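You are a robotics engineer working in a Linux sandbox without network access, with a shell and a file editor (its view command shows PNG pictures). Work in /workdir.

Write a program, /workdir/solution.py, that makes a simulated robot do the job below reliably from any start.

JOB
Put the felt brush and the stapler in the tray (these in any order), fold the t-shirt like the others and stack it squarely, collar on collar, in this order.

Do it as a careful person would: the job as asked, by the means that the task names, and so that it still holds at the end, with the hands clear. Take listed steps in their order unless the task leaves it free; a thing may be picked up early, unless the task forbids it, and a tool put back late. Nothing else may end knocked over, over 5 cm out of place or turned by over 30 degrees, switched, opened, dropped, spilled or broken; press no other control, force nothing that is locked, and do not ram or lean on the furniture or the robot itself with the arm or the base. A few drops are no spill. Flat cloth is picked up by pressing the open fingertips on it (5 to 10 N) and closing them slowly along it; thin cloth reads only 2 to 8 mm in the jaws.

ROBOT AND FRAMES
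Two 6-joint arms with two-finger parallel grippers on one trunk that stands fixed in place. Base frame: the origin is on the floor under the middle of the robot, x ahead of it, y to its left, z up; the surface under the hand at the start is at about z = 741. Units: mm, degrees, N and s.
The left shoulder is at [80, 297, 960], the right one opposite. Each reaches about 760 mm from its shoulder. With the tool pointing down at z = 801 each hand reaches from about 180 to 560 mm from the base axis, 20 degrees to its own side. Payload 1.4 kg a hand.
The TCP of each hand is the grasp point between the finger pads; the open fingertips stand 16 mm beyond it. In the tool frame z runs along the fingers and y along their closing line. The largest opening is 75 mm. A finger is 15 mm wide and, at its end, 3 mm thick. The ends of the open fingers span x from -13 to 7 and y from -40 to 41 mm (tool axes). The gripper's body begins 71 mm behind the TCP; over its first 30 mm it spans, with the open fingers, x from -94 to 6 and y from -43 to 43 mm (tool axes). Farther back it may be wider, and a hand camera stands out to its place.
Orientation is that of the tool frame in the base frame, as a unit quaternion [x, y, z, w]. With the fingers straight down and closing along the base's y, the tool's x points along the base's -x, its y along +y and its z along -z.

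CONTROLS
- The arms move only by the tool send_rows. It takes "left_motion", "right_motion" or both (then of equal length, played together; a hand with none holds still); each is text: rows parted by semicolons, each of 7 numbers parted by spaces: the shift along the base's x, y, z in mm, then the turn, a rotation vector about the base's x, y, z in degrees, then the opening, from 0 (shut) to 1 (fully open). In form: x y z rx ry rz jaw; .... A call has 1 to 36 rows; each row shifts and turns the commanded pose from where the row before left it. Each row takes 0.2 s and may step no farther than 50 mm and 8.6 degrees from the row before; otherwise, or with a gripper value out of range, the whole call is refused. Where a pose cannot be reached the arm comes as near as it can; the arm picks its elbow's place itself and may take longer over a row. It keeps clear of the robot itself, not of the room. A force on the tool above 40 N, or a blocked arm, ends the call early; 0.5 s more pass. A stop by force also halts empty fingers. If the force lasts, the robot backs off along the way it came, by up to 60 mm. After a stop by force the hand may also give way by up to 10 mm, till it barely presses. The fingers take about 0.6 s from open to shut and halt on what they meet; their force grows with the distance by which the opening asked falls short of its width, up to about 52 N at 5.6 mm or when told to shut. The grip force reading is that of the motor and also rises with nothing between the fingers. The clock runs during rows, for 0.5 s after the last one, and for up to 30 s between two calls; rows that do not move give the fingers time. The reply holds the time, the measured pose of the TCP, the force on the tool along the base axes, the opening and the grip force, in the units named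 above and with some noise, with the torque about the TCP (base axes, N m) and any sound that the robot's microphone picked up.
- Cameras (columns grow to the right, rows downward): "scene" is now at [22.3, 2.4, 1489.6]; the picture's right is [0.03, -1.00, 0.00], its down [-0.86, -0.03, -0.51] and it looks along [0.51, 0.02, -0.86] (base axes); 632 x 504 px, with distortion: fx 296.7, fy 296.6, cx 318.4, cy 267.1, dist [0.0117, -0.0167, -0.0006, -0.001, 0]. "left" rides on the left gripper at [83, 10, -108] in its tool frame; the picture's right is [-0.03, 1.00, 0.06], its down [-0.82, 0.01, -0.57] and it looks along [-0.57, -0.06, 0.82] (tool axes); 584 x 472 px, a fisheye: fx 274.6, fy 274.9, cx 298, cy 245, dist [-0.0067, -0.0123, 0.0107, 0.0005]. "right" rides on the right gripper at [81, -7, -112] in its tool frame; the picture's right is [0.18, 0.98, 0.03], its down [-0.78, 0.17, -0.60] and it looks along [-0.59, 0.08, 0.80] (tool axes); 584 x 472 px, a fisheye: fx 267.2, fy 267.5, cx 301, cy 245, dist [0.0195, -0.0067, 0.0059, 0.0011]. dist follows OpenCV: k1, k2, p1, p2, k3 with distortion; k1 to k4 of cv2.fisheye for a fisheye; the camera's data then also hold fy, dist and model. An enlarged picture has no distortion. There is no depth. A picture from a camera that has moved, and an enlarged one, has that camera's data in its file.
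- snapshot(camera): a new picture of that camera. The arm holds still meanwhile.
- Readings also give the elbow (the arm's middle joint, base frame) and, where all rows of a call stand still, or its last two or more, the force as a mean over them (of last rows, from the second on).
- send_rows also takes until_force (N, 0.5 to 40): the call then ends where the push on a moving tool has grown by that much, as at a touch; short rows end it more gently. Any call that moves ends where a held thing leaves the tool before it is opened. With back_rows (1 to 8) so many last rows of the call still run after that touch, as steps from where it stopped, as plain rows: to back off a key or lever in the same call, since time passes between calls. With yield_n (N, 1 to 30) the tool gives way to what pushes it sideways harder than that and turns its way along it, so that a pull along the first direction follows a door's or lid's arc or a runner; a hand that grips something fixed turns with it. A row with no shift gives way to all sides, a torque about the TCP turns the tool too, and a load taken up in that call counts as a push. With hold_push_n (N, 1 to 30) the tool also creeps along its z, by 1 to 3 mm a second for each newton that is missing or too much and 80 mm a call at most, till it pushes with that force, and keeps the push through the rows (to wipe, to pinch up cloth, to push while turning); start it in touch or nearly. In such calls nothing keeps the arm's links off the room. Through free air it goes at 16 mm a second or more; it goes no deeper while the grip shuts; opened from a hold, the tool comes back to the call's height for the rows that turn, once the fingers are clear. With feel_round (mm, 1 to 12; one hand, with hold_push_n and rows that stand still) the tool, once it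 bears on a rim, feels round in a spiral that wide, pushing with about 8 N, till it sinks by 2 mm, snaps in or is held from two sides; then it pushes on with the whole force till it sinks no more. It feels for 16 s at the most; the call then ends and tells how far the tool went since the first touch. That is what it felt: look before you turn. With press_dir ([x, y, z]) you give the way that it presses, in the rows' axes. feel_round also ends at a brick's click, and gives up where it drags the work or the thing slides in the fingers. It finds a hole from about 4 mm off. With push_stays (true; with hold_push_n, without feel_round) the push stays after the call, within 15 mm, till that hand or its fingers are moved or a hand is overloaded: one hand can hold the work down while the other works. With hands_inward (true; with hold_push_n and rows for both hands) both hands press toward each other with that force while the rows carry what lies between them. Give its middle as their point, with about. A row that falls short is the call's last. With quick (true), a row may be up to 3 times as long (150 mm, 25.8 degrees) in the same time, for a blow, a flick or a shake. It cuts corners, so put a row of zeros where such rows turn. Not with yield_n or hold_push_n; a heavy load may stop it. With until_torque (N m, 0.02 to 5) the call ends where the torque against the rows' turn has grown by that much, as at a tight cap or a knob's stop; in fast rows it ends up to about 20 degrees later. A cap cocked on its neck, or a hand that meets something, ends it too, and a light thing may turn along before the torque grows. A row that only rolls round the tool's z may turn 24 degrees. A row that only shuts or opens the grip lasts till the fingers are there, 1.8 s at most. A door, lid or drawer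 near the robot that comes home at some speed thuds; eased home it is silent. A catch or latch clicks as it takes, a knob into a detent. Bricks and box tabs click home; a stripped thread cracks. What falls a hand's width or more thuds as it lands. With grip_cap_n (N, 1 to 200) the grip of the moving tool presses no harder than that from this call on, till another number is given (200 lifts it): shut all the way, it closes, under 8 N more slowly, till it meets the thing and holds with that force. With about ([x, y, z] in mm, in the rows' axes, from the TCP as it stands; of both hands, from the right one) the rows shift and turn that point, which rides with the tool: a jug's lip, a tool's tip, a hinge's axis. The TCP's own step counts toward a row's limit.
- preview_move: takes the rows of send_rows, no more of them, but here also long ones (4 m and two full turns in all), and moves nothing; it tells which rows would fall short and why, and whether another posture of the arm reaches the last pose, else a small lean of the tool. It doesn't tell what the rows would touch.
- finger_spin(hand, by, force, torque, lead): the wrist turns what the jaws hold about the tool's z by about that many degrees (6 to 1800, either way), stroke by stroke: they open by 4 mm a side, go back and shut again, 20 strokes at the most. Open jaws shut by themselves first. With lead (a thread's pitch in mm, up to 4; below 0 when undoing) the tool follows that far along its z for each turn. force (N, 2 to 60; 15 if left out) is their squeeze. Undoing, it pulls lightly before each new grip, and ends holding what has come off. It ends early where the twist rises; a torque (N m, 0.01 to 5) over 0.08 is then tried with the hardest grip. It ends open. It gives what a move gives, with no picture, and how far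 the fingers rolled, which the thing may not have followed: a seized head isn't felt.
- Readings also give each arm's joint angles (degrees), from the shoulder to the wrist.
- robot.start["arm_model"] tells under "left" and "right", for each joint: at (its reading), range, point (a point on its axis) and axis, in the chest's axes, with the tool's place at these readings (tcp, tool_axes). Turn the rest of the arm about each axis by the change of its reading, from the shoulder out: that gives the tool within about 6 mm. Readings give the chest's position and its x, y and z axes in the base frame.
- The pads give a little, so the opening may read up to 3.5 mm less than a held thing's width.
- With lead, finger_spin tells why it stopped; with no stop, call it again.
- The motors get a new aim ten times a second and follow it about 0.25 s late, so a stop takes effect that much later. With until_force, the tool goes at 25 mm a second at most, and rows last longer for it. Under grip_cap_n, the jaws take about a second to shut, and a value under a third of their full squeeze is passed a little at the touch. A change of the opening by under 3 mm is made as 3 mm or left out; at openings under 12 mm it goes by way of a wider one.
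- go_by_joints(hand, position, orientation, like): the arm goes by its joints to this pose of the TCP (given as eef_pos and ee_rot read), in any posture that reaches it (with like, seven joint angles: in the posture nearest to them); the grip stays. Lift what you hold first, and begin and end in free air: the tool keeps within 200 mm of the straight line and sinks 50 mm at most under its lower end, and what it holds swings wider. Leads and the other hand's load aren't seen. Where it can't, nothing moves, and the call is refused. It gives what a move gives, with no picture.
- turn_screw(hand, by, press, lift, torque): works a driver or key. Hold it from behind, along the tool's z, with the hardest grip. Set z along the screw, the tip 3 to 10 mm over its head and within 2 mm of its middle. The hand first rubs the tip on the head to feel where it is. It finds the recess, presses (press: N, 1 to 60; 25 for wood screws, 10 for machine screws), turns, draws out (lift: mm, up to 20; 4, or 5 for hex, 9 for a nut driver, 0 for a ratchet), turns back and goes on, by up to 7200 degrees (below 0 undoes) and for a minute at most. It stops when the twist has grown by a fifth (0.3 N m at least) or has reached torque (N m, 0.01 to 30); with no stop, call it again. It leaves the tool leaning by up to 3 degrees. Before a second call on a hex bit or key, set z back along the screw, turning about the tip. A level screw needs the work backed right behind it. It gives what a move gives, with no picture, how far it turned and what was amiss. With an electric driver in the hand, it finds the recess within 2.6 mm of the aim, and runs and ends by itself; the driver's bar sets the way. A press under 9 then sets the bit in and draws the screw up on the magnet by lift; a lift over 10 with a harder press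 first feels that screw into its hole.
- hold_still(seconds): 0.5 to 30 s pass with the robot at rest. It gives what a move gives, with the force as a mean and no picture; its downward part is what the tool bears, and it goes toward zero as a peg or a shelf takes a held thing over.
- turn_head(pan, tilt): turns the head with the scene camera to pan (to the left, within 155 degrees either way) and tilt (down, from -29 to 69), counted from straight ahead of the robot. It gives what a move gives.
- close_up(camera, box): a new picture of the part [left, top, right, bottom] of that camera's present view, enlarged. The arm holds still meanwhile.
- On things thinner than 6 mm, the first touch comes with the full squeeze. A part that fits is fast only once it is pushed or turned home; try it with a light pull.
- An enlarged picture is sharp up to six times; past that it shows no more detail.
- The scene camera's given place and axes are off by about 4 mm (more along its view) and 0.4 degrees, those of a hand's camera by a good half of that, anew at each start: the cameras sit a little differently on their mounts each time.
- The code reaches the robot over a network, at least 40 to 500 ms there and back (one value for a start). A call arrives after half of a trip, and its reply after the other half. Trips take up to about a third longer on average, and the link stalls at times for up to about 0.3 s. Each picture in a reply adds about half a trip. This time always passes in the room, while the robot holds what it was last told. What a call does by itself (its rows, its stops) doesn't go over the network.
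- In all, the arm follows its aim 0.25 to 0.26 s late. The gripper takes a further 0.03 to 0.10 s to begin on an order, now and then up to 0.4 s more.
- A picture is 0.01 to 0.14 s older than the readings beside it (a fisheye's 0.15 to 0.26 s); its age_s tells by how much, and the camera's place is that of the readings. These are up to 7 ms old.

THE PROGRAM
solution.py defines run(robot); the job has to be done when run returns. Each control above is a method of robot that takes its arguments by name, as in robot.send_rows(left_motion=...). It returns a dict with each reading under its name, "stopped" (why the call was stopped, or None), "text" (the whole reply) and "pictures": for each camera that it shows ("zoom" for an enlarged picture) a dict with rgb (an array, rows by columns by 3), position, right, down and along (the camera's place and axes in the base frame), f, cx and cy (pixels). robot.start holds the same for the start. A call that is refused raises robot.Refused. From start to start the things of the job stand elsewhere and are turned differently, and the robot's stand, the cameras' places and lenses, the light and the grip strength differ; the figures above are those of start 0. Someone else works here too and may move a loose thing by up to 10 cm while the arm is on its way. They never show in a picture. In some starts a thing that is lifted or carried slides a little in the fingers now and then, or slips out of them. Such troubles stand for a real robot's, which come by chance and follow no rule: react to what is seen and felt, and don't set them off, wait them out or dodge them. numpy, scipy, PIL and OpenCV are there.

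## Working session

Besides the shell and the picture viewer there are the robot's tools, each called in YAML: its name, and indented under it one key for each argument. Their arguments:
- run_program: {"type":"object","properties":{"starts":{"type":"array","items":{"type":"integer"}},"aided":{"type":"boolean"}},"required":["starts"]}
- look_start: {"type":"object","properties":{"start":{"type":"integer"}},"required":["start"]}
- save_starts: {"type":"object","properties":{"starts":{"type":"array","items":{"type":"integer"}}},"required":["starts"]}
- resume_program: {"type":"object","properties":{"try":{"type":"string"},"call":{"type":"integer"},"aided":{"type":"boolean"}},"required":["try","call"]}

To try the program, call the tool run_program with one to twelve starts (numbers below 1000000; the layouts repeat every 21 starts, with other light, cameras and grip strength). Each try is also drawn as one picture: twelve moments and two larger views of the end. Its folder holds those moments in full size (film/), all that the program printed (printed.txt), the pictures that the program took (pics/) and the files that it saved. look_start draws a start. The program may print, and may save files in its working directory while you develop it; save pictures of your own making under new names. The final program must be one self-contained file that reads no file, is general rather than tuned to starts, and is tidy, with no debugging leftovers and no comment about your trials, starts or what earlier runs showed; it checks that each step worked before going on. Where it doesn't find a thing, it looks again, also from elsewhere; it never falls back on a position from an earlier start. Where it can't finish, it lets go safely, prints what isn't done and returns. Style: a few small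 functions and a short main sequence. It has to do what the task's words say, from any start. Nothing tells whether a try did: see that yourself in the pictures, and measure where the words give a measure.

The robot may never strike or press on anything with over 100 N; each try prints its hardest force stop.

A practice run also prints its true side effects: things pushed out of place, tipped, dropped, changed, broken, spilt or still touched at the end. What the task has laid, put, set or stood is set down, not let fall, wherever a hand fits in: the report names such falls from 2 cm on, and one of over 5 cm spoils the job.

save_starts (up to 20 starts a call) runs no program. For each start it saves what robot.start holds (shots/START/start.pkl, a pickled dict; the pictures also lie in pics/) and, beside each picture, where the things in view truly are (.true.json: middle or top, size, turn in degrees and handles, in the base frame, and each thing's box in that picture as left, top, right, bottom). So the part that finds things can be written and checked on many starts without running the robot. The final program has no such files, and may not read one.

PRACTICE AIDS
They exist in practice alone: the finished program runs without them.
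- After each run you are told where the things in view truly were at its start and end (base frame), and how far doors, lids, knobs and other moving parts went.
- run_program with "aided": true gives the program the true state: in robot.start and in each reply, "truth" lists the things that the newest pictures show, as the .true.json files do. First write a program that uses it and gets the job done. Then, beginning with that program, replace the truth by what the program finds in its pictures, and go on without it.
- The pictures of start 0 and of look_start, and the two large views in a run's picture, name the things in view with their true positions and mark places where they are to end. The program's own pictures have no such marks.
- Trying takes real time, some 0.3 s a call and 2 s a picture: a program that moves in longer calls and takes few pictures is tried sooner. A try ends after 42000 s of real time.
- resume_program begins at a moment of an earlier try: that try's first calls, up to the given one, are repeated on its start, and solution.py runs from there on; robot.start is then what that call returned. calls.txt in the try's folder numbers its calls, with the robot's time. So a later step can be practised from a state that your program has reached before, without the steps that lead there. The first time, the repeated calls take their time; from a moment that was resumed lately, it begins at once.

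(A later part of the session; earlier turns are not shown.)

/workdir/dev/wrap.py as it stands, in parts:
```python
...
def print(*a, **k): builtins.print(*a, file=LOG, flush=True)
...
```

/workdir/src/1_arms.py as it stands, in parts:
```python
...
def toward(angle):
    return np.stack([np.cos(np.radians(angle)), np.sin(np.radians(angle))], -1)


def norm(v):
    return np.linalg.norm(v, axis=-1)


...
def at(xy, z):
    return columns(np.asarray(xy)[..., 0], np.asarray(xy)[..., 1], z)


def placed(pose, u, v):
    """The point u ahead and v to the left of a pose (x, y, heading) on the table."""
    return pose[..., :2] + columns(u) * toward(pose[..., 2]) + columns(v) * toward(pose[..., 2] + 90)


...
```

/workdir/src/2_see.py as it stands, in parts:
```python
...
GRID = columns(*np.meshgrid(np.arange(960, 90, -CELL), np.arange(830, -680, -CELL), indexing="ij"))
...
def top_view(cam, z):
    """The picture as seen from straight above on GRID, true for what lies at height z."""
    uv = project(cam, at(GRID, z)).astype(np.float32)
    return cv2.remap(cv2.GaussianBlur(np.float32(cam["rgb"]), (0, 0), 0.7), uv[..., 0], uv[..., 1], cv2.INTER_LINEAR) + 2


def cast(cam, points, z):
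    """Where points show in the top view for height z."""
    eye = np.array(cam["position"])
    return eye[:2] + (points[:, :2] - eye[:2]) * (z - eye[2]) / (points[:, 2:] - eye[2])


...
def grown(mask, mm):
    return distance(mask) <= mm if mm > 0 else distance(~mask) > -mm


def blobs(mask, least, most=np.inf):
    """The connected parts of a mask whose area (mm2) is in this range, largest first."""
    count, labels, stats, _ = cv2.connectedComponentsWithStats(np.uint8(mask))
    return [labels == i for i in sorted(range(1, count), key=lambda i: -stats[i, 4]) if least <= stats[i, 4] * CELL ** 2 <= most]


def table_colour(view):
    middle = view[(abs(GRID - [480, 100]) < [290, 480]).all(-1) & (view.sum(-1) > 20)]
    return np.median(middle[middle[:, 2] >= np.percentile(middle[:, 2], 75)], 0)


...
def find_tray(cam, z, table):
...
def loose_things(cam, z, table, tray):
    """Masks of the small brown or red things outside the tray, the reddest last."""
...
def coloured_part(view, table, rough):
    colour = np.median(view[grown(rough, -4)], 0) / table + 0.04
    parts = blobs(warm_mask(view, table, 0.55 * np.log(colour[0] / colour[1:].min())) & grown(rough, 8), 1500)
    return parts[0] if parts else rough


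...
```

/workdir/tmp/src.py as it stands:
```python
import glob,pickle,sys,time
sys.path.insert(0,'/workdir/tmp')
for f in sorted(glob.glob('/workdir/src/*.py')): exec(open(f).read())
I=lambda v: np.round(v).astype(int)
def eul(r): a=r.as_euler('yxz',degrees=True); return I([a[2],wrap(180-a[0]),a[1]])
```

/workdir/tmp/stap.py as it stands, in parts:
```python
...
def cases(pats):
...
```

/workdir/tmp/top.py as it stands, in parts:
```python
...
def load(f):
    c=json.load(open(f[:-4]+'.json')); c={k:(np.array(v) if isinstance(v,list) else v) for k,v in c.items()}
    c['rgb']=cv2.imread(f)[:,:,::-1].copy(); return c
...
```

run_program:
  starts: [22,43,66,87,129,33,54,75,29,30,35,39]
  aided: true

```text
start 22: the program ran to its end; ended at 113 s after 56 calls; force stops 0; side effects: none; picture: runs/016_start22/film.png
truly, at the start (base frame, mm): felt brush middle [534.0, -300.0, 761.0], turned -70.0 degrees; tray top [372.0, -333.0, 749.0], turned 93.0 degrees; stapler middle [725.0, 380.0, 761.0], turned -60.0 degrees; t-shirt middle [488.0, 68.0, 747.0], its own corners (two of the hem, then the upper outer ends) [[213.0, 228.0, 746.0], [245.0, -136.0, 747.0], [638.0, -194.0, 747.0], [590.0, 353.0, 747.0]], the middle of its top edge [711.0, 88.0, 746.0], 100% lying open; folded t-shirt middle [382.0, 477.0, 775.0], turned -68.0 degrees; folded t-shirt middle [391.0, 490.0, 755.0], turned -70.0 degrees; tray middle [372.0, -333.0, 758.0], turned -87.0 degrees
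truly, at the end (base frame, mm): felt brush middle [385.0, -363.0, 766.0], turned 2.0 degrees; tray top [372.0, -332.0, 749.0], turned 93.0 degrees; stapler middle [370.0, -306.0, 766.0], turned 5.0 degrees; t-shirt middle [488.0, 69.0, 747.0], its own corners (two of the hem, then the upper outer ends) [[214.0, 227.0, 746.0], [245.0, -135.0, 748.0], [637.0, -193.0, 748.0], [590.0, 353.0, 747.0]], the middle of its top edge [711.0, 88.0, 746.0], 100% lying open; folded t-shirt middle [382.0, 477.0, 775.0], turned -68.0 degrees; folded t-shirt middle [391.0, 490.0, 755.0], turned -70.0 degrees; stapler arm middle [372.0, -306.0, 793.0], turned to -0.0 degrees (shut 0.0, open 9.0); tray middle [372.0, -332.0, 758.0], turned -87.0 degrees
truly, parts that move: stapler arm turns from 0 (shut) to 9 (open) degrees: -0 at the start, -0 to -0 on the way, -0 at the end

start 43: the program ran to its end; ended at 107 s after 56 calls; force stops 0; side effects: none; picture: runs/016_start43/film.png
truly, at the start (base frame, mm): felt brush middle [534.0, -300.0, 761.0], turned -70.0 degrees; tray top [372.0, -333.0, 749.0], turned 93.0 degrees; stapler middle [725.0, 380.0, 761.0], turned -60.0 degrees; t-shirt middle [488.0, 68.0, 747.0], its own corners (two of the hem, then the upper outer ends) [[213.0, 228.0, 746.0], [245.0, -136.0, 747.0], [638.0, -194.0, 747.0], [590.0, 353.0, 747.0]], the middle of its top edge [711.0, 88.0, 746.0], 100% lying open; folded t-shirt middle [382.0, 477.0, 775.0], turned -68.0 degrees; folded t-shirt middle [391.0, 490.0, 755.0], turned -70.0 degrees; tray middle [372.0, -333.0, 758.0], turned -87.0 degrees
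truly, at the end (base frame, mm): felt brush middle [388.0, -360.0, 766.0], turned 0.0 degrees; tray top [372.0, -333.0, 749.0], turned 93.0 degrees; stapler middle [370.0, -300.0, 766.0], turned 3.0 degrees; t-shirt middle [487.0, 69.0, 747.0], its own corners (two of the hem, then the upper outer ends) [[213.0, 227.0, 746.0], [245.0, -135.0, 749.0], [636.0, -193.0, 748.0], [590.0, 353.0, 748.0]], the middle of its top edge [711.0, 88.0, 746.0], 100% lying open; folded t-shirt middle [382.0, 477.0, 775.0], turned -68.0 degrees; folded t-shirt middle [391.0, 490.0, 755.0], turned -70.0 degrees; tray middle [372.0, -333.0, 758.0], turned -87.0 degrees; stapler arm middle [371.0, -300.0, 793.0], turned to -0.0 degrees (shut 0.0, open 9.0)
truly, parts that move: stapler arm turns from 0 (shut) to 9 (open) degrees: -0 at the start, -0 to -0 on the way, -0 at the end

start 66: the program ran to its end; ended at 264 s after 107 calls; force stops 0; side effects: none; picture: runs/016_start66/film.png
truly, at the start (base frame, mm): felt brush middle [545.0, -384.0, 766.0], turned 74.0 degrees; tray top [282.0, -345.0, 753.0], turned 72.0 degrees; stapler middle [709.0, 410.0, 763.0], turned -69.0 degrees; t-shirt middle [456.0, 47.0, 750.0], its own corners (two of the hem, then the upper outer ends) [[217.0, 256.0, 750.0], [179.0, -107.0, 751.0], [553.0, -240.0, 751.0], [612.0, 306.0, 751.0]], the middle of its top edge [679.0, 23.0, 750.0], 100% lying open; folded t-shirt middle [426.0, 479.0, 779.0], turned -97.0 degrees; folded t-shirt middle [435.0, 480.0, 758.0], turned -100.0 degrees; tray middle [282.0, -345.0, 761.0], turned -108.0 degrees
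truly, at the end (base frame, mm): felt brush middle [275.0, -368.0, 771.0], turned -17.0 degrees; tray top [282.0, -345.0, 753.0], turned 72.0 degrees; stapler middle [386.0, -62.0, 768.0], turned 13.0 degrees; t-shirt middle [456.0, 46.0, 750.0], its own corners (two of the hem, then the upper outer ends) [[218.0, 254.0, 750.0], [181.0, -108.0, 751.0], [551.0, -239.0, 752.0], [612.0, 305.0, 752.0]], the middle of its top edge [678.0, 22.0, 750.0], 100% lying open; tray middle [282.0, -345.0, 761.0], turned -108.0 degrees; folded t-shirt middle [426.0, 479.0, 779.0], turned -97.0 degrees; folded t-shirt middle [435.0, 480.0, 758.0], turned -100.0 degrees
truly, parts that move: stapler arm turns from 0 (shut) to 9 (open) degrees: -0 at the start, -0 to 9 on the way, -0 at the end
EXC <run_path>.Stuck: the stapler did not get into the tray

start 87: the program ran to its end; ended at 154 s after 79 calls; force stops 0; side effects: none; picture: runs/016_start87/film.png
truly, at the start (base frame, mm): felt brush middle [545.0, -384.0, 766.0], turned 74.0 degrees; tray top [282.0, -345.0, 753.0], turned 72.0 degrees; stapler middle [709.0, 410.0, 763.0], turned -69.0 degrees; t-shirt middle [456.0, 47.0, 750.0], its own corners (two of the hem, then the upper outer ends) [[217.0, 256.0, 750.0], [179.0, -107.0, 751.0], [553.0, -240.0, 751.0], [612.0, 306.0, 751.0]], the middle of its top edge [679.0, 23.0, 750.0], 100% lying open; folded t-shirt middle [426.0, 479.0, 779.0], turned -97.0 degrees; tray middle [282.0, -345.0, 761.0], turned -108.0 degrees; folded t-shirt middle [435.0, 480.0, 758.0], turned -100.0 degrees
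truly, at the end (base frame, mm): felt brush middle [278.0, -373.0, 771.0], turned -15.0 degrees; tray top [282.0, -345.0, 753.0], turned 72.0 degrees; stapler middle [296.0, -321.0, 768.0], turned -16.0 degrees; t-shirt middle [458.0, 44.0, 750.0], its own corners (two of the hem, then the upper outer ends) [[220.0, 248.0, 750.0], [187.0, -114.0, 750.0], [552.0, -239.0, 750.0], [610.0, 305.0, 750.0]], the middle of its top edge [679.0, 23.0, 750.0], 100% lying open; tray middle [282.0, -345.0, 761.0], turned -108.0 degrees; stapler arm middle [298.0, -322.0, 792.0], turned to -0.0 degrees (shut 0.0, open 9.0); folded t-shirt middle [426.0, 479.0, 779.0], turned -97.0 degrees; folded t-shirt middle [435.0, 480.0, 758.0], turned -100.0 degrees
truly, parts that move: stapler arm turns from 0 (shut) to 9 (open) degrees: -0 at the start, -0 to -0 on the way, -0 at the end

start 129: the program ran to its end; ended at 77 s after 41 calls; force stops 0; side effects: shirt tray was pushed out of place; shirt tray hangs over the edge; picture: runs/016_start129/film.png
truly, at the start (base frame, mm): felt brush middle [545.0, -384.0, 766.0], turned 74.0 degrees; tray top [282.0, -345.0, 753.0], turned 72.0 degrees; stapler middle [709.0, 410.0, 763.0], turned -69.0 degrees; t-shirt middle [456.0, 47.0, 750.0], its own corners (two of the hem, then the upper outer ends) [[217.0, 256.0, 750.0], [179.0, -107.0, 751.0], [553.0, -240.0, 751.0], [612.0, 306.0, 751.0]], the middle of its top edge [679.0, 23.0, 750.0], 100% lying open; folded t-shirt middle [426.0, 479.0, 779.0], turned -97.0 degrees; folded t-shirt middle [435.0, 480.0, 758.0], turned -100.0 degrees; tray middle [282.0, -345.0, 761.0], turned -108.0 degrees
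truly, at the end (base frame, mm): felt brush middle [551.0, -389.0, 766.0], turned 75.0 degrees; stapler middle [709.0, 410.0, 763.0], turned -69.0 degrees; t-shirt middle [456.0, 47.0, 750.0], its own corners (two of the hem, then the upper outer ends) [[217.0, 256.0, 750.0], [179.0, -107.0, 751.0], [553.0, -240.0, 751.0], [612.0, 306.0, 751.0]], the middle of its top edge [679.0, 23.0, 750.0], 100% lying open; folded t-shirt middle [426.0, 479.0, 779.0], turned -97.0 degrees; tray middle [140.0, -288.0, 761.0], turned -117.0 degrees; folded t-shirt middle [435.0, 480.0, 758.0], turned -100.0 degrees
truly, parts that move: stapler arm turns from 0 (shut) to 9 (open) degrees: -0 at the start, -0 to -0 on the way, -0 at the end
EXC <run_path>.Stuck: cannot make out the brush

start 33: the program ran to its end; ended at 119 s after 61 calls; force stops 0; side effects: none; picture: runs/016_start33/film.png
truly, at the start (base frame, mm): felt brush middle [549.0, -239.0, 761.0], turned 39.0 degrees; tray top [307.0, -300.0, 750.0], turned 107.0 degrees; stapler middle [668.0, 548.0, 761.0], turned -70.0 degrees; t-shirt middle [443.0, 119.0, 747.0], its own corners (two of the hem, then the upper outer ends) [[175.0, 290.0, 746.0], [273.0, 50.0, 761.0], [578.0, -152.0, 747.0], [558.0, 396.0, 747.0]], the middle of its top edge [665.0, 126.0, 746.0], 100% lying open; folded t-shirt middle [370.0, 547.0, 776.0], turned -93.0 degrees; folded t-shirt middle [379.0, 545.0, 755.0], turned -96.0 degrees; tray middle [307.0, -300.0, 760.0], turned -73.0 degrees
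truly, at the end (base frame, mm): felt brush middle [339.0, -308.0, 766.0], turned 19.0 degrees; tray top [307.0, -300.0, 750.0], turned 107.0 degrees; stapler middle [298.0, -265.0, 766.0], turned -163.0 degrees; t-shirt middle [443.0, 119.0, 747.0], its own corners (two of the hem, then the upper outer ends) [[175.0, 290.0, 746.0], [272.0, 49.0, 764.0], [578.0, -152.0, 748.0], [558.0, 396.0, 748.0]], the middle of its top edge [665.0, 126.0, 746.0], 100% lying open; folded t-shirt middle [370.0, 547.0, 776.0], turned -93.0 degrees; folded t-shirt middle [379.0, 545.0, 755.0], turned -96.0 degrees; tray middle [307.0, -300.0, 760.0], turned -73.0 degrees; stapler arm middle [297.0, -265.0, 792.0], turned to -0.0 degrees (shut 0.0, open 9.0)
truly, parts that move: stapler arm turns from 0 (shut) to 9 (open) degrees: -0 at the start, -0 to -0 on the way, -0 at the end

start 54: the program ran to its end; ended at 129 s after 57 calls; force stops 0; side effects: none; picture: runs/016_start54/film.png
truly, at the start (base frame, mm): felt brush middle [549.0, -239.0, 761.0], turned 39.0 degrees; tray top [307.0, -300.0, 750.0], turned 107.0 degrees; stapler middle [668.0, 548.0, 761.0], turned -70.0 degrees; t-shirt middle [443.0, 119.0, 747.0], its own corners (two of the hem, then the upper outer ends) [[175.0, 290.0, 746.0], [273.0, 50.0, 761.0], [578.0, -152.0, 747.0], [558.0, 396.0, 747.0]], the middle of its top edge [665.0, 126.0, 746.0], 100% lying open; folded t-shirt middle [370.0, 547.0, 776.0], turned -93.0 degrees; folded t-shirt middle [379.0, 545.0, 755.0], turned -96.0 degrees; tray middle [307.0, -300.0, 760.0], turned -73.0 degrees; stapler arm middle [669.0, 547.0, 787.0], turned to -0.0 degrees (shut 0.0, open 9.0)
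truly, at the end (base frame, mm): felt brush middle [344.0, -312.0, 766.0], turned 17.0 degrees; tray top [307.0, -300.0, 750.0], turned 107.0 degrees; stapler middle [303.0, -267.0, 766.0], turned -164.0 degrees; t-shirt middle [443.0, 119.0, 747.0], its own corners (two of the hem, then the upper outer ends) [[175.0, 290.0, 746.0], [273.0, 49.0, 762.0], [578.0, -152.0, 747.0], [558.0, 396.0, 747.0]], the middle of its top edge [665.0, 126.0, 746.0], 100% lying open; folded t-shirt middle [370.0, 547.0, 776.0], turned -93.0 degrees; folded t-shirt middle [379.0, 545.0, 755.0], turned -96.0 degrees; tray middle [307.0, -300.0, 760.0], turned -73.0 degrees; stapler arm middle [301.0, -267.0, 792.0], turned to -0.0 degrees (shut 0.0, open 9.0)
truly, parts that move: stapler arm turns from 0 (shut) to 9 (open) degrees: -0 at the start, -0 to -0 on the way, -0 at the end

start 75: the program ran to its end; ended at 122 s after 59 calls; force stops 0; side effects: none; picture: runs/016_start75/film.png
truly, at the start (base frame, mm): felt brush middle [549.0, -239.0, 761.0], turned 39.0 degrees; tray top [307.0, -300.0, 750.0], turned 107.0 degrees; stapler middle [668.0, 548.0, 761.0], turned -70.0 degrees; t-shirt middle [443.0, 119.0, 747.0], its own corners (two of the hem, then the upper outer ends) [[175.0, 290.0, 746.0], [273.0, 50.0, 761.0], [578.0, -152.0, 747.0], [558.0, 396.0, 747.0]], the middle of its top edge [665.0, 126.0, 746.0], 100% lying open; folded t-shirt middle [370.0, 547.0, 776.0], turned -93.0 degrees; tray middle [307.0, -300.0, 760.0], turned -73.0 degrees; folded t-shirt middle [379.0, 545.0, 755.0], turned -96.0 degrees
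truly, at the end (base frame, mm): felt brush middle [342.0, -306.0, 766.0], turned 16.0 degrees; tray top [307.0, -300.0, 750.0], turned 107.0 degrees; stapler middle [303.0, -263.0, 766.0], turned -164.0 degrees; t-shirt middle [443.0, 119.0, 747.0], its own corners (two of the hem, then the upper outer ends) [[175.0, 290.0, 746.0], [273.0, 50.0, 761.0], [578.0, -152.0, 747.0], [558.0, 396.0, 747.0]], the middle of its top edge [665.0, 126.0, 746.0], 100% lying open; folded t-shirt middle [370.0, 547.0, 776.0], turned -93.0 degrees; folded t-shirt middle [379.0, 545.0, 755.0], turned -96.0 degrees; tray middle [307.0, -300.0, 760.0], turned -73.0 degrees; stapler arm middle [302.0, -263.0, 792.0], turned to -0.0 degrees (shut 0.0, open 9.0)
truly, parts that move: stapler arm turns from 0 (shut) to 9 (open) degrees: -0 at the start, -0 to -0 on the way, -0 at the end

start 29: the program ran to its end; ended at 129 s after 63 calls; force stops 0; side effects: none; picture: runs/016_start29/film.png
truly, at the start (base frame, mm): felt brush middle [532.0, -222.0, 750.0], turned 85.0 degrees; tray top [312.0, -240.0, 737.0], turned 85.0 degrees; stapler middle [679.0, 580.0, 748.0], turned -128.0 degrees; t-shirt middle [464.0, 131.0, 735.0], its own corners (two of the hem, then the upper outer ends) [[222.0, 335.0, 734.0], [193.0, -29.0, 735.0], [574.0, -146.0, 734.0], [568.0, 284.0, 761.0]], the middle of its top edge [686.0, 119.0, 734.0], 100% lying open; folded t-shirt middle [354.0, 572.0, 763.0], turned -95.0 degrees; folded t-shirt middle [363.0, 572.0, 742.0], turned -98.0 degrees; tray middle [312.0, -240.0, 746.0], turned -95.0 degrees
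truly, at the end (base frame, mm): felt brush middle [322.0, -267.0, 755.0], turned -2.0 degrees; tray top [311.0, -240.0, 737.0], turned 85.0 degrees; stapler middle [326.0, -202.0, 753.0], turned 178.0 degrees; t-shirt middle [464.0, 130.0, 735.0], its own corners (two of the hem, then the upper outer ends) [[220.0, 333.0, 734.0], [193.0, -30.0, 737.0], [570.0, -149.0, 735.0], [566.0, 287.0, 764.0]], the middle of its top edge [686.0, 118.0, 734.0], 100% lying open; folded t-shirt middle [354.0, 572.0, 763.0], turned -95.0 degrees; folded t-shirt middle [363.0, 572.0, 742.0], turned -98.0 degrees; tray middle [311.0, -240.0, 746.0], turned -95.0 degrees; stapler arm middle [324.0, -202.0, 779.0], turned to -0.0 degrees (shut 0.0, open 9.0)
truly, parts that move: stapler arm turns from 0 (shut) to 9 (open) degrees: -0 at the start, -0 to 1 on the way, -0 at the end

start 30: the program ran to its end; ended at 135 s after 59 calls; force stops 0; side effects: none; picture: runs/016_start30/film.png
truly, at the start (base frame, mm): felt brush middle [551.0, -324.0, 749.0], turned 50.0 degrees; tray top [355.0, -290.0, 738.0], turned 86.0 degrees; stapler middle [675.0, 454.0, 749.0], turned 138.0 degrees; t-shirt middle [469.0, 120.0, 736.0], its own corners (two of the hem, then the upper outer ends) [[210.0, 284.0, 735.0], [220.0, -76.0, 736.0], [500.0, 38.0, 752.0], [592.0, 387.0, 734.0]], the middle of its top edge [696.0, 117.0, 735.0], 95% lying open; folded t-shirt middle [398.0, 513.0, 764.0], turned -70.0 degrees; folded t-shirt middle [406.0, 526.0, 744.0], turned -73.0 degrees; tray middle [355.0, -290.0, 748.0], turned -94.0 degrees; stapler arm middle [674.0, 455.0, 775.0], turned to -0.0 degrees (shut 0.0, open 9.0)
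truly, at the end (base frame, mm): felt brush middle [366.0, -323.0, 755.0], turned -4.0 degrees; tray top [355.0, -291.0, 738.0], turned 86.0 degrees; stapler middle [359.0, -255.0, 755.0], turned 177.0 degrees; t-shirt middle [469.0, 120.0, 737.0], its own corners (two of the hem, then the upper outer ends) [[209.0, 284.0, 735.0], [220.0, -74.0, 737.0], [500.0, 37.0, 752.0], [592.0, 387.0, 735.0]], the middle of its top edge [696.0, 117.0, 735.0], 95% lying open; folded t-shirt middle [398.0, 513.0, 764.0], turned -70.0 degrees; folded t-shirt middle [406.0, 526.0, 744.0], turned -73.0 degrees; tray middle [355.0, -291.0, 748.0], turned -94.0 degrees; stapler arm middle [357.0, -255.0, 780.0], turned to -0.0 degrees (shut 0.0, open 9.0)
truly, parts that move: stapler arm turns from 0 (shut) to 9 (open) degrees: -0 at the start, -0 to -0 on the way, -0 at the end

start 35: the program ran to its end; ended at 117 s after 60 calls; force stops 0; side effects: none; picture: runs/016_start35/film.png
truly, at the start (base frame, mm): felt brush middle [513.0, -377.0, 754.0], turned -51.0 degrees; tray top [288.0, -357.0, 742.0], turned 76.0 degrees; stapler middle [782.0, 330.0, 754.0], turned -162.0 degrees; t-shirt middle [487.0, 31.0, 739.0], its own corners (two of the hem, then the upper outer ends) [[249.0, 241.0, 739.0], [208.0, -121.0, 740.0], [582.0, -256.0, 740.0], [644.0, 290.0, 740.0]], the middle of its top edge [709.0, 6.0, 739.0], 100% lying open; tray middle [288.0, -357.0, 751.0], turned -104.0 degrees
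truly, at the end (base frame, mm): felt brush middle [280.0, -387.0, 759.0], turned -13.0 degrees; tray top [288.0, -357.0, 742.0], turned 76.0 degrees; stapler middle [300.0, -333.0, 759.0], turned 165.0 degrees; t-shirt middle [487.0, 31.0, 739.0], its own corners (two of the hem, then the upper outer ends) [[250.0, 241.0, 739.0], [209.0, -120.0, 739.0], [582.0, -256.0, 739.0], [643.0, 289.0, 738.0]], the middle of its top edge [709.0, 6.0, 739.0], 100% lying open; stapler arm middle [298.0, -333.0, 785.0], turned to -0.0 degrees (shut 0.0, open 9.0); tray middle [288.0, -357.0, 751.0], turned -104.0 degrees; folded t-shirt middle [471.0, 448.0, 768.0], turned -90.0 degrees; folded t-shirt middle [485.0, 455.0, 747.0], turned -93.0 degrees
truly, parts that move: stapler arm turns from 0 (shut) to 9 (open) degrees: -0 at the start, -0 to -0 on the way, -0 at the end

start 39: the program ran to its end; ended at 57 s after 33 calls; force stops 0; side effects: none; picture: runs/016_start39/film.png
truly, at the start (base frame, mm): felt brush middle [574.0, -305.0, 760.0], turned 167.0 degrees; tray top [340.0, -326.0, 750.0], turned 85.0 degrees; stapler middle [681.0, 455.0, 760.0], turned -112.0 degrees; t-shirt middle [501.0, 53.0, 748.0], its own corners (two of the hem, then the upper outer ends) [[367.0, 83.0, 762.0], [222.0, -97.0, 747.0], [598.0, -228.0, 747.0], [651.0, 318.0, 747.0]], the middle of its top edge [722.0, 36.0, 746.0], 97% lying open; tray middle [340.0, -326.0, 759.0], turned -95.0 degrees; folded t-shirt middle [494.0, 483.0, 776.0], turned -105.0 degrees; folded t-shirt middle [503.0, 477.0, 755.0], turned -107.0 degrees; stapler arm middle [680.0, 453.0, 785.0], turned to -0.0 degrees (shut 0.0, open 9.0)
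truly, at the end (base frame, mm): felt brush middle [357.0, -347.0, 766.0], turned 175.0 degrees; tray top [340.0, -326.0, 750.0], turned 85.0 degrees; stapler middle [681.0, 455.0, 760.0], turned -112.0 degrees; t-shirt middle [501.0, 53.0, 748.0], its own corners (two of the hem, then the upper outer ends) [[367.0, 83.0, 762.0], [222.0, -97.0, 747.0], [598.0, -228.0, 747.0], [651.0, 318.0, 747.0]], the middle of its top edge [722.0, 36.0, 746.0], 97% lying open; tray middle [340.0, -326.0, 759.0], turned -95.0 degrees; folded t-shirt middle [494.0, 483.0, 776.0], turned -105.0 degrees; folded t-shirt middle [503.0, 477.0, 755.0], turned -107.0 degrees
truly, parts that move: stapler arm turns from 0 (shut) to 9 (open) degrees: -0 at the start, -0 to -0 on the way, -0 at the end
EXC <run_path>.Stuck: the brush is out of reach
```

```bash
cd /workdir; sed -n '/> put_in_tray/,$p' runs/016_start129/log.txt | cut -c1-210 | head -40; echo; sed -n '/< carry_thing/,$p' runs/016_start39/log.txt | cut -c1-200 | head -8
```

```text
> put_in_tray (the brush, ([417 471 -5.8], 244.0, 215.0, 793.0))
  #19 t-1.0 r28 snaps scene
= find_tray ([289 -346 -16.9], 204.4, 144.2, 778.0) cpu0.0
  #20 t-1.0 r28 close scene
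= fit_brush ([552 -384 74.2], 116.2, 39, 783.0) cpu0.0
= plan_grasp (right, ([552 -384 755], R(74,0,0)), ([284 -377 760], R(-17,0,0))) cpu1.0
> carry_thing (([552 -384 74.2], 116.2, 39, 783.0), right, ([552 -384 755], R(74,0,0)), ([284 -377 760], R(-17,0,0)))
> pick_up (([552 -384 74.2], 116.2, 39, 783.0), right, [552 -384 755], R(74,0,0), False)
  #21 t40.5 r34 send_ | r n26 [552 -387 828] R(74,-0,-0) F[4 0 1] w74.9 
  #22 t-1.0 r35 snaps right
= seen_aside 3.0 cpu0.2
  #23 t42.8 r37 send_ | r n6 [549 -384 756] R(74,-0,0) F[-4  0  0] w74.9 
  #24 t44.2 r38 send_ | r n2 [549 -384 754] R(74,-0,1) F[ 1 -1  0] w39.3 
< pick_up True cpu0.3
  #25 t46.0 r40 send_ | r n3 [546 -384 787] R(74,-0,1) F[ 1 -1 -2] w38.7 
  #26 t50.0 r45 send_ | r n17 [292 -377 803] R(-17,1,-1) F[ 3  1 -3] w38.7 
> set_down (right, [284 -377 760], R(-17,0,0))
  #27 t51.9 r48 send_ | r n6 [289 -380 783] R(-17,1,-0) F[-2  2 21] w38.7 
  #28 t53.1 r50 send_ | r n3 [279 -376 799] R(-17,-1,-0) F[ 1  0 -3] w38.7 
  #29 t55.0 r52 send_ | r n6 [279 -388 783] R(-17,-1,0) F[-2  1 19] w38.7 
  #30 t56.2 r53 send_ | r n3 [278 -387 801] R(-17,-1,0) F[ 0  0 -2] w38.7 
  #31 t58.3 r55 send_ | r n7 [289 -367 783] R(-17,0,0) F[-4 -1 21] w38.7 
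  #32 t59.6 r57 send_ | r n3 [286 -367 799] R(-17,-0,0) F[ 1  0 -2] w38.7 
< set_down False cpu0.0
  #33 t64.8 r64 send_ | r n23 [553 -388 778] R(74,-0,-1) F[ 5 -1  8] w38.7 
  #34 t66.3 r65 send_ | r n2 [551 -389 779] R(74,-1,-0) F[1 0 0] w48.9 
  #35 t67.6 r66 send_ | r n3 [552 -385 828] R(74,0,0) F[-3 -1 -2] w48.9 
< carry_thing None cpu0.3
  #36 t73.5 r70 send_ | r n26 [173 -558 947] R(-60,0,-1) F[-1 -2  1] w44.7 
  #37 t-1.0 r71 snaps scene [T felt b [551 -389 766] y75] [T tray [140 -288 761] y-27]
= find_tray None cpu0.0
  #38 t75.1 r71 turn_
  #39 t-1.0 r72 snaps scene
= find_tray None cpu0.0
  #40 t76.8 r74 turn_
  #41 t-1.0 r74 snaps scene
= find_tray None cpu0.0
Traceback (most recent call last):
  File "solution.py", line 949, in run
    try: _run(Proxy(robot))

< carry_thing None cpu0.3
  #31 t55.8 r51 send_ | r n13 [172 -560 946] R(-60,1,-0) F[1 1 0] w45.3 
  #32 t-1.0 r52 snaps scene [T felt b [357 -347 766] y175]
= find_tray ([342 -320 -4.6], 215.0, 134.8, 772.3) cpu0.0
  #33 t-1.0 r53 close scene
= fit_brush ([194 342 65.9], 123.2, 39, 777.3) cpu0.0
= plan_grasp None cpu0.9
= plan_grasp None cpu0.8
```

```bash
cd /workdir && sed -n '/put_in_tray (the stapler/,$p' runs/016_start66/log.txt | grep -v "plan_grasp None\|find_tray\|close scene\|> carry\|< carry\|> pick" | cut -c1-190 | head -62
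```

```text
> put_in_tray (the stapler, ([422 472 -6.3], 244.0, 215.0, 793.2))
  #32 t-1.0 r58 snaps scene
= fit_stapler ([702 404 113], 135.0, 38, 802.2) cpu0.2
= plan_grasp (left, ([713 395 782], R(-43,55,8)), ([402 -56.0 784], R(-0,55,0))) cpu0.9
  #34 t74.3 r77 send_ | l n24 [681 415 833] R(-43,55,8) F[-9 -4  1] w75.0 
  #35 t-1.0 r78 snaps left
= seen_aside None cpu0.2
< pick_up False cpu0.2
  #36 t76.2 r80 send_ | l n2 [680 415 833] R(-43,55,8) F[-2 -1  0] w75.0 
  #37 t77.6 r81 send_ | l n3 [681 420 904] R(-43,55,8) F[4 1 0] w75.0 
  #38 t83.5 r85 send_ | l n24 [172 557 947] R(60,0,0) F[ 0  1 -1] w45.1 
  #39 t-1.0 r85 snaps scene
= fit_stapler ([702 404 113], 135.0, 38, 802.2) cpu0.2
= plan_grasp (left, ([716 392 779], R(-51,55,16)), ([356 102 781], R(-0,55,0))) cpu0.8
  #41 t96.0 r99 send_ | l n25 [686 418 832] R(-51,55,16) F[1 1 1] w75.0 
  #42 t-1.0 r100 snaps left
= seen_aside None cpu0.2
  #43 t98.8 r102 send_ | l n6 [715 390 779] R(-51,55,16) F[0 1 0] w75.0 
  #44 t100.4 r103 send_ | l n2 [716 391 780] R(-51,55,17) F[-6 -2  1] w0.0 
< pick_up False cpu0.3
  #45 t102.0 r105 send_ | l n2 [719 397 784] R(-51,55,18) F[-2 -1  2] w48.2 
  #46 t103.4 r107 send_ | l n3 [715 392 846] R(-51,55,16) F[ 2  0 -1] w48.2 
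  #47 t109.3 r111 send_ | l n25 [170 559 950] R(60,0,0) F[-1  0  0] w45.1 
  #48 t-1.0 r112 snaps scene [T staple [710 419 766] y-27 TILT91]
= fit_stapler ([701 418 146], 135.0, 38, 802.2) cpu0.2
= plan_grasp (left, ([709 416 774], R(-26,50,0)), ([364 -46.0 777], R(-0,50,0))) cpu0.7
  #50 t120.6 r124 send_ | l n21 [679 432 830] R(-26,50,0) F[3 0 2] w75.0 
  #51 t-1.0 r125 snaps left
= seen_aside None cpu0.2
< pick_up False cpu0.2
  #52 t122.5 r127 send_ | l n2 [678 433 830] R(-26,50,0) F[0 0 0] w75.0 
  #53 t124.0 r127 send_ | l n3 [678 435 905] R(-26,50,0) F[ 1  0 -1] w75.0 
  #54 t129.2 r131 send_ | l n21 [171 557 944] R(60,-0,-0) F[0 2 0] w45.1 
  #55 t-1.0 r132 snaps scene
= fit_stapler ([701 418 146], 135.0, 38, 802.2) cpu0.2
= plan_grasp (left, ([709 416 774], R(-26,50,0)), ([366 -30.0 777], R(-0,50,0))) cpu0.8
  #57 t140.6 r145 send_ | l n21 [676 432 830] R(-26,50,-0) F[0 0 1] w75.0 
  #58 t-1.0 r146 snaps left
= seen_aside None cpu0.2
  #59 t143.2 r148 send_ | l n6 [710 416 779] R(-27,50,1) F[-5 -1  1] w75.0 
  #60 t144.9 r149 send_ | l n2 [714 416 782] R(-27,51,1) F[-3  0  1] w0.0 
< pick_up False cpu0.2
  #61 t146.3 r150 send_ | l n2 [711 414 778] R(-27,51,1) F[-2  0  0] w47.7 
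  #62 t147.7 r151 send_ | l n3 [709 417 850] R(-26,50,0) F[-8 -3  0] w47.7 
  #63 t152.8 r155 send_ | l n21 [174 557 945] R(60,0,0) F[0 0 0] w44.7 
  #64 t-1.0 r156 snaps scene [T staple [717 425 766] y-38 TILT91]
= fit_stapler ([708 422 140], 135.0, 38, 802.2) cpu0.2
= plan_grasp (left, ([730 412 774], R(-24,55,0)), ([416 118 777], R(-0,55,0))) cpu0.8
  #66 t164.2 r168 send_ | l n22 [693 429 828] R(-24,55,0) F[2 1 1] w74.8 
  #67 t-1.0 r169 snaps left
= seen_aside None cpu0.2
  #68 t167.0 r171 send_ | l n6 [734 413 778] R(-24,55,1) F[-9 -2  2] w74.8 
  #69 t168.8 r172 send_ | l n2 [735 412 776] R(-24,56,1) F[1 1 0] w0.0 
< pick_up False cpu0.2
  #70 t170.5 r174 send_ | l n2 [737 416 781] R(-24,56,1) F[-2  1  2] w48.4 
  #71 t172.0 r175 send_ | l n3 [732 411 844] R(-24,55,-0) F[-6 -1  0] w48.4 
  #72 t177.0 r178 send_ | l n21 [170 558 947] R(60,-0,0) F[0 2 0] w45.3 
  #73 t-1.0 r179 snaps scene [T staple [739 416 766] y4 TILT91]
= fit_stapler ([719 417 178], 135.0, 38, 802.2) cpu0.2
= plan_grasp (left, ([739 416 774], R(-2,50,0)), ([406 -56.0 777], R(-0,50,0))) cpu0.8
  #75 t187.9 r191 send_ | l n19 [703 420 830] R(-2,50,-0) F[1 0 2] w75.0 
  #76 t-1.0 r192 snaps left
```

```bash
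cd /workdir && cat > tmp/cams.py <<'E'
import sys,pickle
from PIL import Image, ImageDraw
cols,w=int(sys.argv[1]),int(sys.argv[2]); ims=[]
for s in sys.argv[3:]:
    r,n=s.split(':'); J=Image.fromarray(pickle.load(open('/workdir/runs/%s/cam%03d.pkl'%(r,int(n)),'rb'))['rgb']).resize((w,int(w*.8))); ImageDraw.Draw(J).text((2,2),s,fill=(255,0,0)); ims.append(J)
h=int(w*.8); W=Image.new('RGB',(w*cols,h*((len(ims)+cols-1)//cols)))
for k,J in enumerate(ims): W.paste(J,(w*(k%cols),h*(k//cols)))
W.save('/workdir/tmp/a.png')
E
for s in 87 33 54 75 22 43; do echo == $s; sed -n '/put_in_tray (the stapler/,$p' runs/016_start$s/log.txt | grep "fit_stapler\|plan_grasp (left\|seen_aside\|< pick\|T staple\|snaps left" | cut -c1-100 | tr '\n' ' ' | sed 's/cpu[0-9.]*//g; s/= //g' | cut -c1-700; echo; done; python3 tmp/cams.py 3 440 016_start66:33 016_start66:35 016_start66:42 016_start66:49 016_start66:51 016_start39:32
```

```text
== 87
fit_stapler ([704 408 112], 135.0, 38, 802.4)  plan_grasp (left, ([718 400 779], R(-44,50,16)), ([405 -62.0 782], R(-0,50,0)))    #43 t-1.0 r88 snaps left seen_aside -3.0  < pick_up True    #56 t-1.0 r191 snaps scene [T staple [390 -80.0 766] y4] [T t-shir [459 44.0 750] y90 top754] fit_stapler ([393 -80.3 -175], 135.0, 38, 802.4)  seen_aside -9.0  < pick_up True    #67 t-1.0 r228 snaps scene [T staple [387 -78.0 766] y6] [T t-shir [458 44.0 750] y90 top753] fit_stapler ([390 -78.0 -173], 135.0, 38, 802.4)  seen_aside -9.0  < pick_up True    #79 t-1.0 r258 snaps scene [T felt b [278 -373 771] y-15] [T staple [296 -321 768] y-16] 

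== 33
fit_stapler ([669 553 109], 149.4, 38, 796.6)  plan_grasp (left, ([665 617 768], R(77,55,-16)), ([420 -118 771], R(-0,55,0)))    #36 t-1.0 r72 snaps left seen_aside -6.0  < pick_up True    #49 t-1.0 r130 snaps scene [T staple [346 -87.0 761] y177] [T t-shir [443 119 747] y90 top765] fit_stapler ([344 -78.9 357], 144.0, 38, 796.6)  seen_aside 15.0  < pick_up True    #61 t-1.0 r163 snaps scene [T staple [298 -265 766] y-163] [T t-shir [443 119 747] y90 top764] 

== 54
fit_stapler ([668 555 282], 161.0, 38, 796.6)  plan_grasp (left, ([675 572 773], R(78,55,-16)), ([374 -118 776], R(-0,55,0)))    #36 t-1.0 r82 snaps left seen_aside 12.0  < pick_up True    #45 t-1.0 r117 snaps scene [T staple [361 -89.0 761] y-176] [T t-shir [443 119 747] y90 top764] fit_stapler ([360 -80.6 4.0], 145.6, 38, 796.6)  seen_aside 12.0  < pick_up True    #57 t-1.0 r152 snaps scene [T staple [303 -267 766] y-164] 

== 75
fit_stapler ([664 551 282], 159.5, 38, 796.7)  plan_grasp (left, ([671 565 773], R(78,50,-16)), ([369 -118 776], R(-0,50,0)))    #36 t-1.0 r77 snaps left seen_aside 18.0  < pick_up True    #47 t-1.0 r108 snaps scene [T staple [361 -98.0 761] y-178] fit_stapler ([359 -88.0 3.0], 143.7, 38, 796.7)  seen_aside 12.0  < pick_up True    #59 t-1.0 r133 snaps scene [T staple [303 -263 766] y-164] 

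== 22
fit_stapler ([729 381 118], 150.8, 38, 797.8)  plan_grasp (left, ([746 372 775], R(-38,55,16)), ([422 118 777], R(-0,55,0)))    #35 t-1.0 r76 snaps left seen_aside -9.0  < pick_up True    #44 t-1.0 r133 snaps scene [T staple [400 101 764] y4] [T t-shir [488 69.0 747] y90 top752] fit_stapler ([407 102 -177], 149.3, 38, 797.8)  seen_aside -6.0  < pick_up True    #56 t-1.0 r183 snaps scene [T staple [370 -306 766] y5] 

== 43
fit_stapler ([726 378 119], 149.5, 38, 797.7)  plan_grasp (left, ([734 380 774], R(-45,55,16)), ([408 32.0 777], R(-0,55,0)))    #35 t-1.0 r76 snaps left seen_aside -18.0  < pick_up True    #44 t-1.0 r132 snaps scene [T staple [395 16.0 764] y3] [T t-shir [487 69.0 747] y90 top752] fit_stapler ([400 16.9 -177], 149.1, 38, 797.7)  seen_aside -3.0  < pick_up True    #56 t-1.0 r161 snaps scene [T staple [370 -300 766] y3] 
```

View /workdir/tmp/a.png

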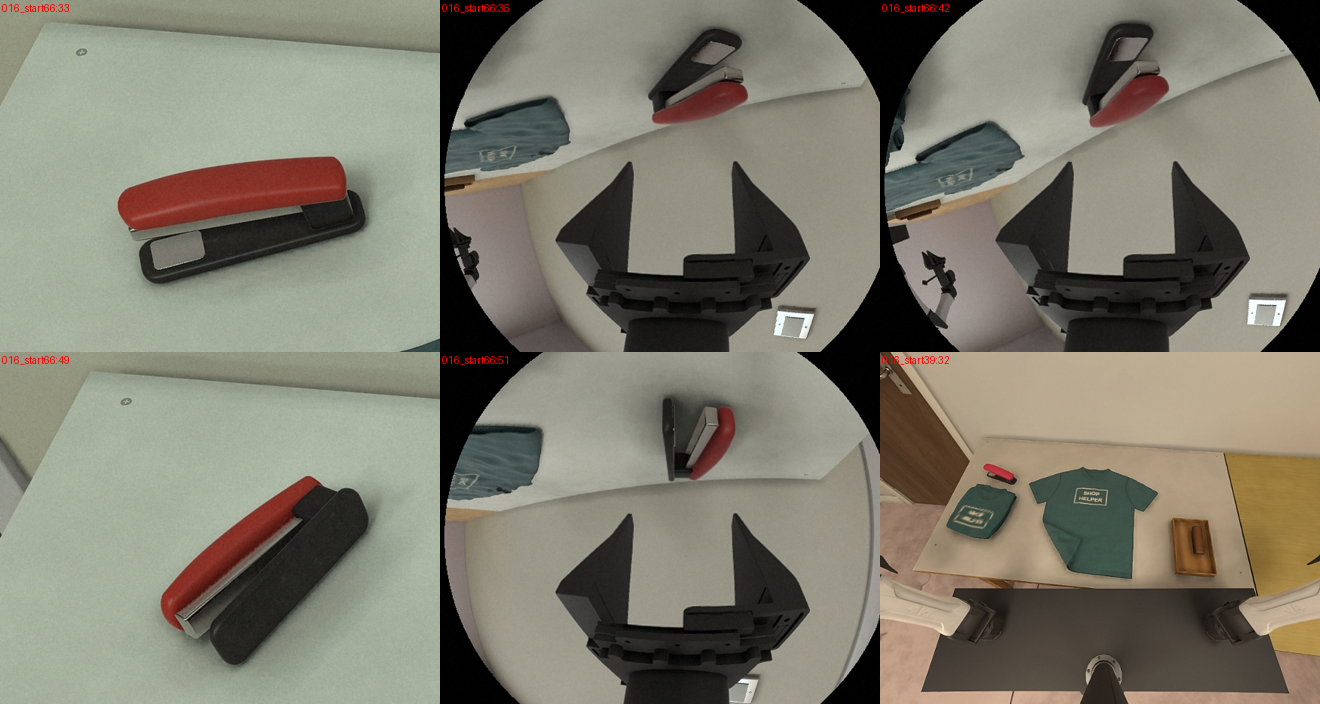

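```bash
cd /workdir && cat > tmp/stap3.py <<'E'
import sys
sys.argv=['x']; __name__='m'
exec(open('/workdir/tmp/stap.py').read())
C=[]
for name,wide,zoom,z,t in cases(['016','014','011']):
    table=table_colour(top_view(wide,z)); tray=find_tray(wide,z,table); rough=loose_things(wide,z,table,tray)[-1]
    view=top_view(zoom,z); arm=coloured_part(view,table,rough); shade=cv2.GaussianBlur(view,(0,0),0.6)/table
    black=grown(grown((shade.max(-1)<0.48)&(shade[...,1]<1.2*shade[...,0]),-2),2); whole=arm|(black&grown(arm,50))
    C.append((name,zoom,z,table,rough,t,arm,whole))
pickle.dump(C,open('/workdir/tmp/stap_cases.pkl','wb'))
print(len(C),[(c[0],c[5]) for c in C if c[5]['tilt']>10][:2])
E
python3 tmp/stap3.py; cat > tmp/stap4.py <<'E'
exec(open('/workdir/tmp/src.py').read())
C=pickle.load(open('/workdir/tmp/stap_cases.pkl','rb')); ways=toward(np.arange(0,360,10)).T
S=[((GRID[c[6]]@ways).max(0),(GRID[c[7]]@ways).max(0)) for c in C]
def model(p):
    half=p.reshape(-1,3); return np.vstack([half,half*[1,-1,1]])
p0=np.array([(-68,15,24),(-66,12,41),(0,18,32),(10,12,54),(62,15,40),(66,8,55),(-75,15,0),(75,15,0),(0,19,0),(-70,17,8),(70,17,8)],float).ravel()
def res1(M,c,s,tilt):
    t=c[5]; P=M*t['size'][0]/150; P=Rot.from_euler('x',90*tilt,degrees=True).apply(P)+[0,16*tilt,19*abs(tilt)]
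    q=cast(c[1],at(placed(np.array([*t['centre'][:2],t['yaw']]),P[:,0],P[:,1]),c[2]+P[:,2]),c[2])@ways
    r=np.hstack([q[np.r_[0:6,11:17]].max(0)-s[0],q.max(0)-s[1]]); A=np.vstack([ways.T]*2)
    return r-A@np.linalg.lstsq(A,r,rcond=None)[0]
T=[0 if c[5]['tilt']<20 else min((1,-1),key=lambda k:norm(res1(model(p0),c,s,k))) for c,s in zip(C,S)]
f=lambda p:np.hstack([res1(model(p),c,s,k) for c,s,k in zip(C,S,T)]+[(p-p0)*1.5])
r=optimize.least_squares(f,p0,loss='soft_l1',f_scale=2,max_nfev=15); print(f(p0).std(),r.fun.std(),I(r.x).reshape(-1,3).tolist(),[k for k in T if k])
E
python3 tmp/stap4.py
```

```text
78 [('016_start66:49', {'name': 'stapler', 'centre': [710.0, 419.0, 766.0], 'size': [142.0, 36.0, 30.0], 'yaw': -27.0, 'tilt': 91, 'foot_top_z': [748.0, 784.0]}), ('016_start66:56', {'name': 'stapler', 'centre': [710.0, 419.0, 766.0], 'size': [142.0, 36.0, 30.0], 'yaw': -27.0, 'tilt': 91, 'foot_top_z': [748.0, 784.0]})]
9.564952353771261 5.629481329266241 [[-67, 6, 62], [-66, 12, 71], [1, 18, 59], [1, 11, 74], [64, 14, 50], [66, 9, 58], [-75, 9, 23], [72, 10, 21], [0, 13, 14], [-70, 18, 26], [65, 17, 22]] [-1, -1, -1, -1, -1, -1, -1, -1, -1, -1]
```

```bash
cd /workdir && sed -i "s/\[\*t\['centre'\]\[:2\],t\['yaw'\]\]/[*t['centre'][:2],t['yaw']+180]/; s/(p-p0)\*1.5/(p-p0)*np.where(np.isin(np.arange(33),[20,23,26]),100,1.5)/" tmp/stap4.py && cat >> tmp/stap4.py <<'E'
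print([(c[0][4:],round(res1(model(r.x),c,s,k).std(),1)) for c,s,k in zip(C,S,T) if res1(model(r.x),c,s,k).std()>2.5 or k], np.median([res1(model(r.x),c,s,k).std() for c,s,k in zip(C,S,T)]))
E
python3 tmp/stap4.py | sed 's/np.float64//g'
```

```text
6.082915973924228 5.558700947721694 [[-65, 15, 32], [-68, 8, 41], [0, 18, 41], [10, 14, 56], [66, 15, 51], [67, 8, 57], [-74, 7, 0], [75, 7, 0], [0, 19, 0], [-67, 18, 2], [71, 18, 7]] [1, 1, 1, 1, 1, 1, 1, 1, 1, 1]
[('start29:36', (13.3)), ('start33:34', (8.3)), ('start33:50', (2.9)), ('start35:37', (5.8)), ('start35:49', (8.4)), ('start54:34', (9.1)), ('start54:46', (2.6)), ('start66:49', (3.3)), ('start66:56', (3.3)), ('start66:65', (3.7)), ('start66:74', (2.3)), ('start66:81', (2.3)), ('start66:93', (1.9)), ('start66:101', (1.7)), ('start75:34', (8.4)), ('start108:46', (4.7)), ('start108:51', (4.7)), ('start108:59', (4.9)), ('start110:47', (7.9)), ('start112:46', (8.4)), ('start112:51', (8.4)), ('start113:36', (13.4)), ('start119:37', (5.4)), ('start119:49', (8.3)), ('start120:37', (6.1)), ('start120:48', (6.1)), ('start15:37', (7.3)), ('start2:56', (10.8)), ('start5:56', (8.4)), ('start5:61', (8.4)), ('start5:74', (7.8)), ('start5:87', (7.7)), ('start7:46', (7.9))] 1.753429238194478
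```

```bash
cd /workdir && cat > tmp/stapv.py <<'E'
exec(open('/workdir/tmp/src.py').read())
from PIL import Image
ims=[]
for name,zoom,z,table,rough,t,arm,whole in pickle.load(open('/workdir/tmp/stap_cases.pkl','rb')):
    if name[9:] not in sys.argv[1:]: continue
    view=top_view(zoom,z); i,j=np.argwhere(arm).mean(0).astype(int); S=np.s_[max(i-60,0):max(i-60,0)+140,max(j-70,0):max(j-70,0)+140]
    a=cv2.resize(np.uint8(view[S].clip(0,255)),(210,210),interpolation=cv2.INTER_CUBIC); m=cv2.resize(np.uint8(np.dstack([arm,whole,whole])[S]*255),(210,210),interpolation=0)
    ims.append(np.vstack([a,m]))
Image.fromarray(np.hstack(ims)).save('/workdir/tmp/a.png')
E
python3 tmp/stapv.py 29:36 33:34 35:37 35:49 110:47 120:37 66:49
```

```text
(no output)
```

View /workdir/tmp/a.png

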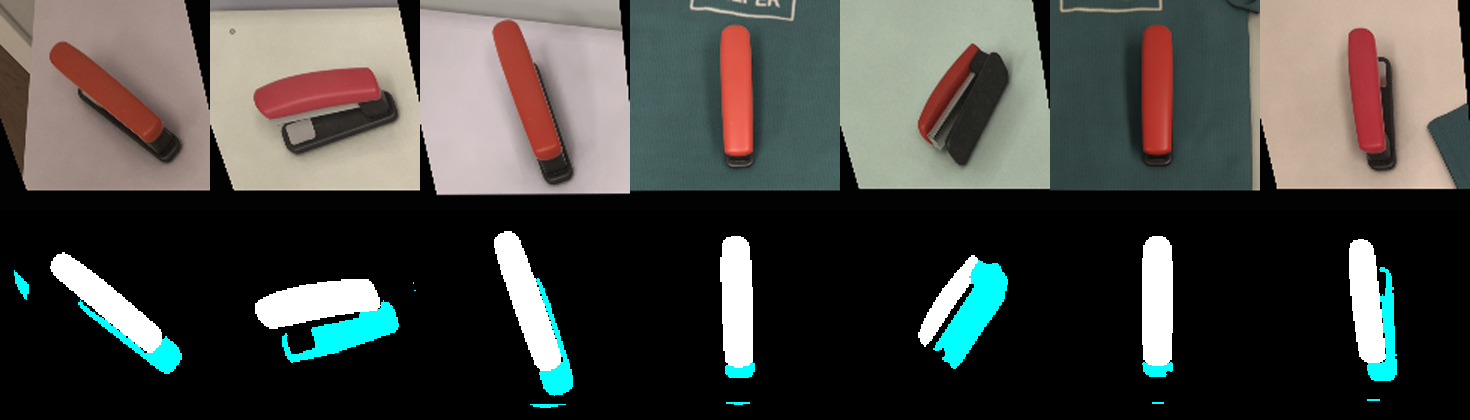

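```bash
cd /workdir && python3 - <<'E'
exec(open('/workdir/tmp/src.py').read())
C=pickle.load(open('/workdir/tmp/stap_cases.pkl','rb'))
C=[(*c[:7],c[7]&blobs(c[7]|grown(c[6],16),0)[0]) for c in C]
pickle.dump(C,open('/workdir/tmp/stap_cases.pkl','wb'))
E
python3 tmp/stap4.py | sed 's/np.float64//g'
```

```text
3.145852787667466 2.526255866342007 [[-68, 14, 32], [-68, 9, 41], [0, 18, 41], [10, 17, 54], [66, 12, 55], [67, -5, 45], [-71, 10, 0], [74, 8, 0], [0, 18, 0], [-66, 17, 2], [70, 18, 8]] [1, 1, 1, 1, 1, 1, 1, 1, 1, 1]
[('start33:50', (2.9)), ('start54:46', (2.6)), ('start66:49', (3.3)), ('start66:56', (3.3)), ('start66:65', (3.8)), ('start66:74', (2.1)), ('start66:81', (2.1)), ('start66:93', (1.3)), ('start66:101', (1.2)), ('start108:46', (5.0)), ('start108:51', (5.0)), ('start108:59', (5.2)), ('start2:56', (6.5))] 1.2243690473605466
```

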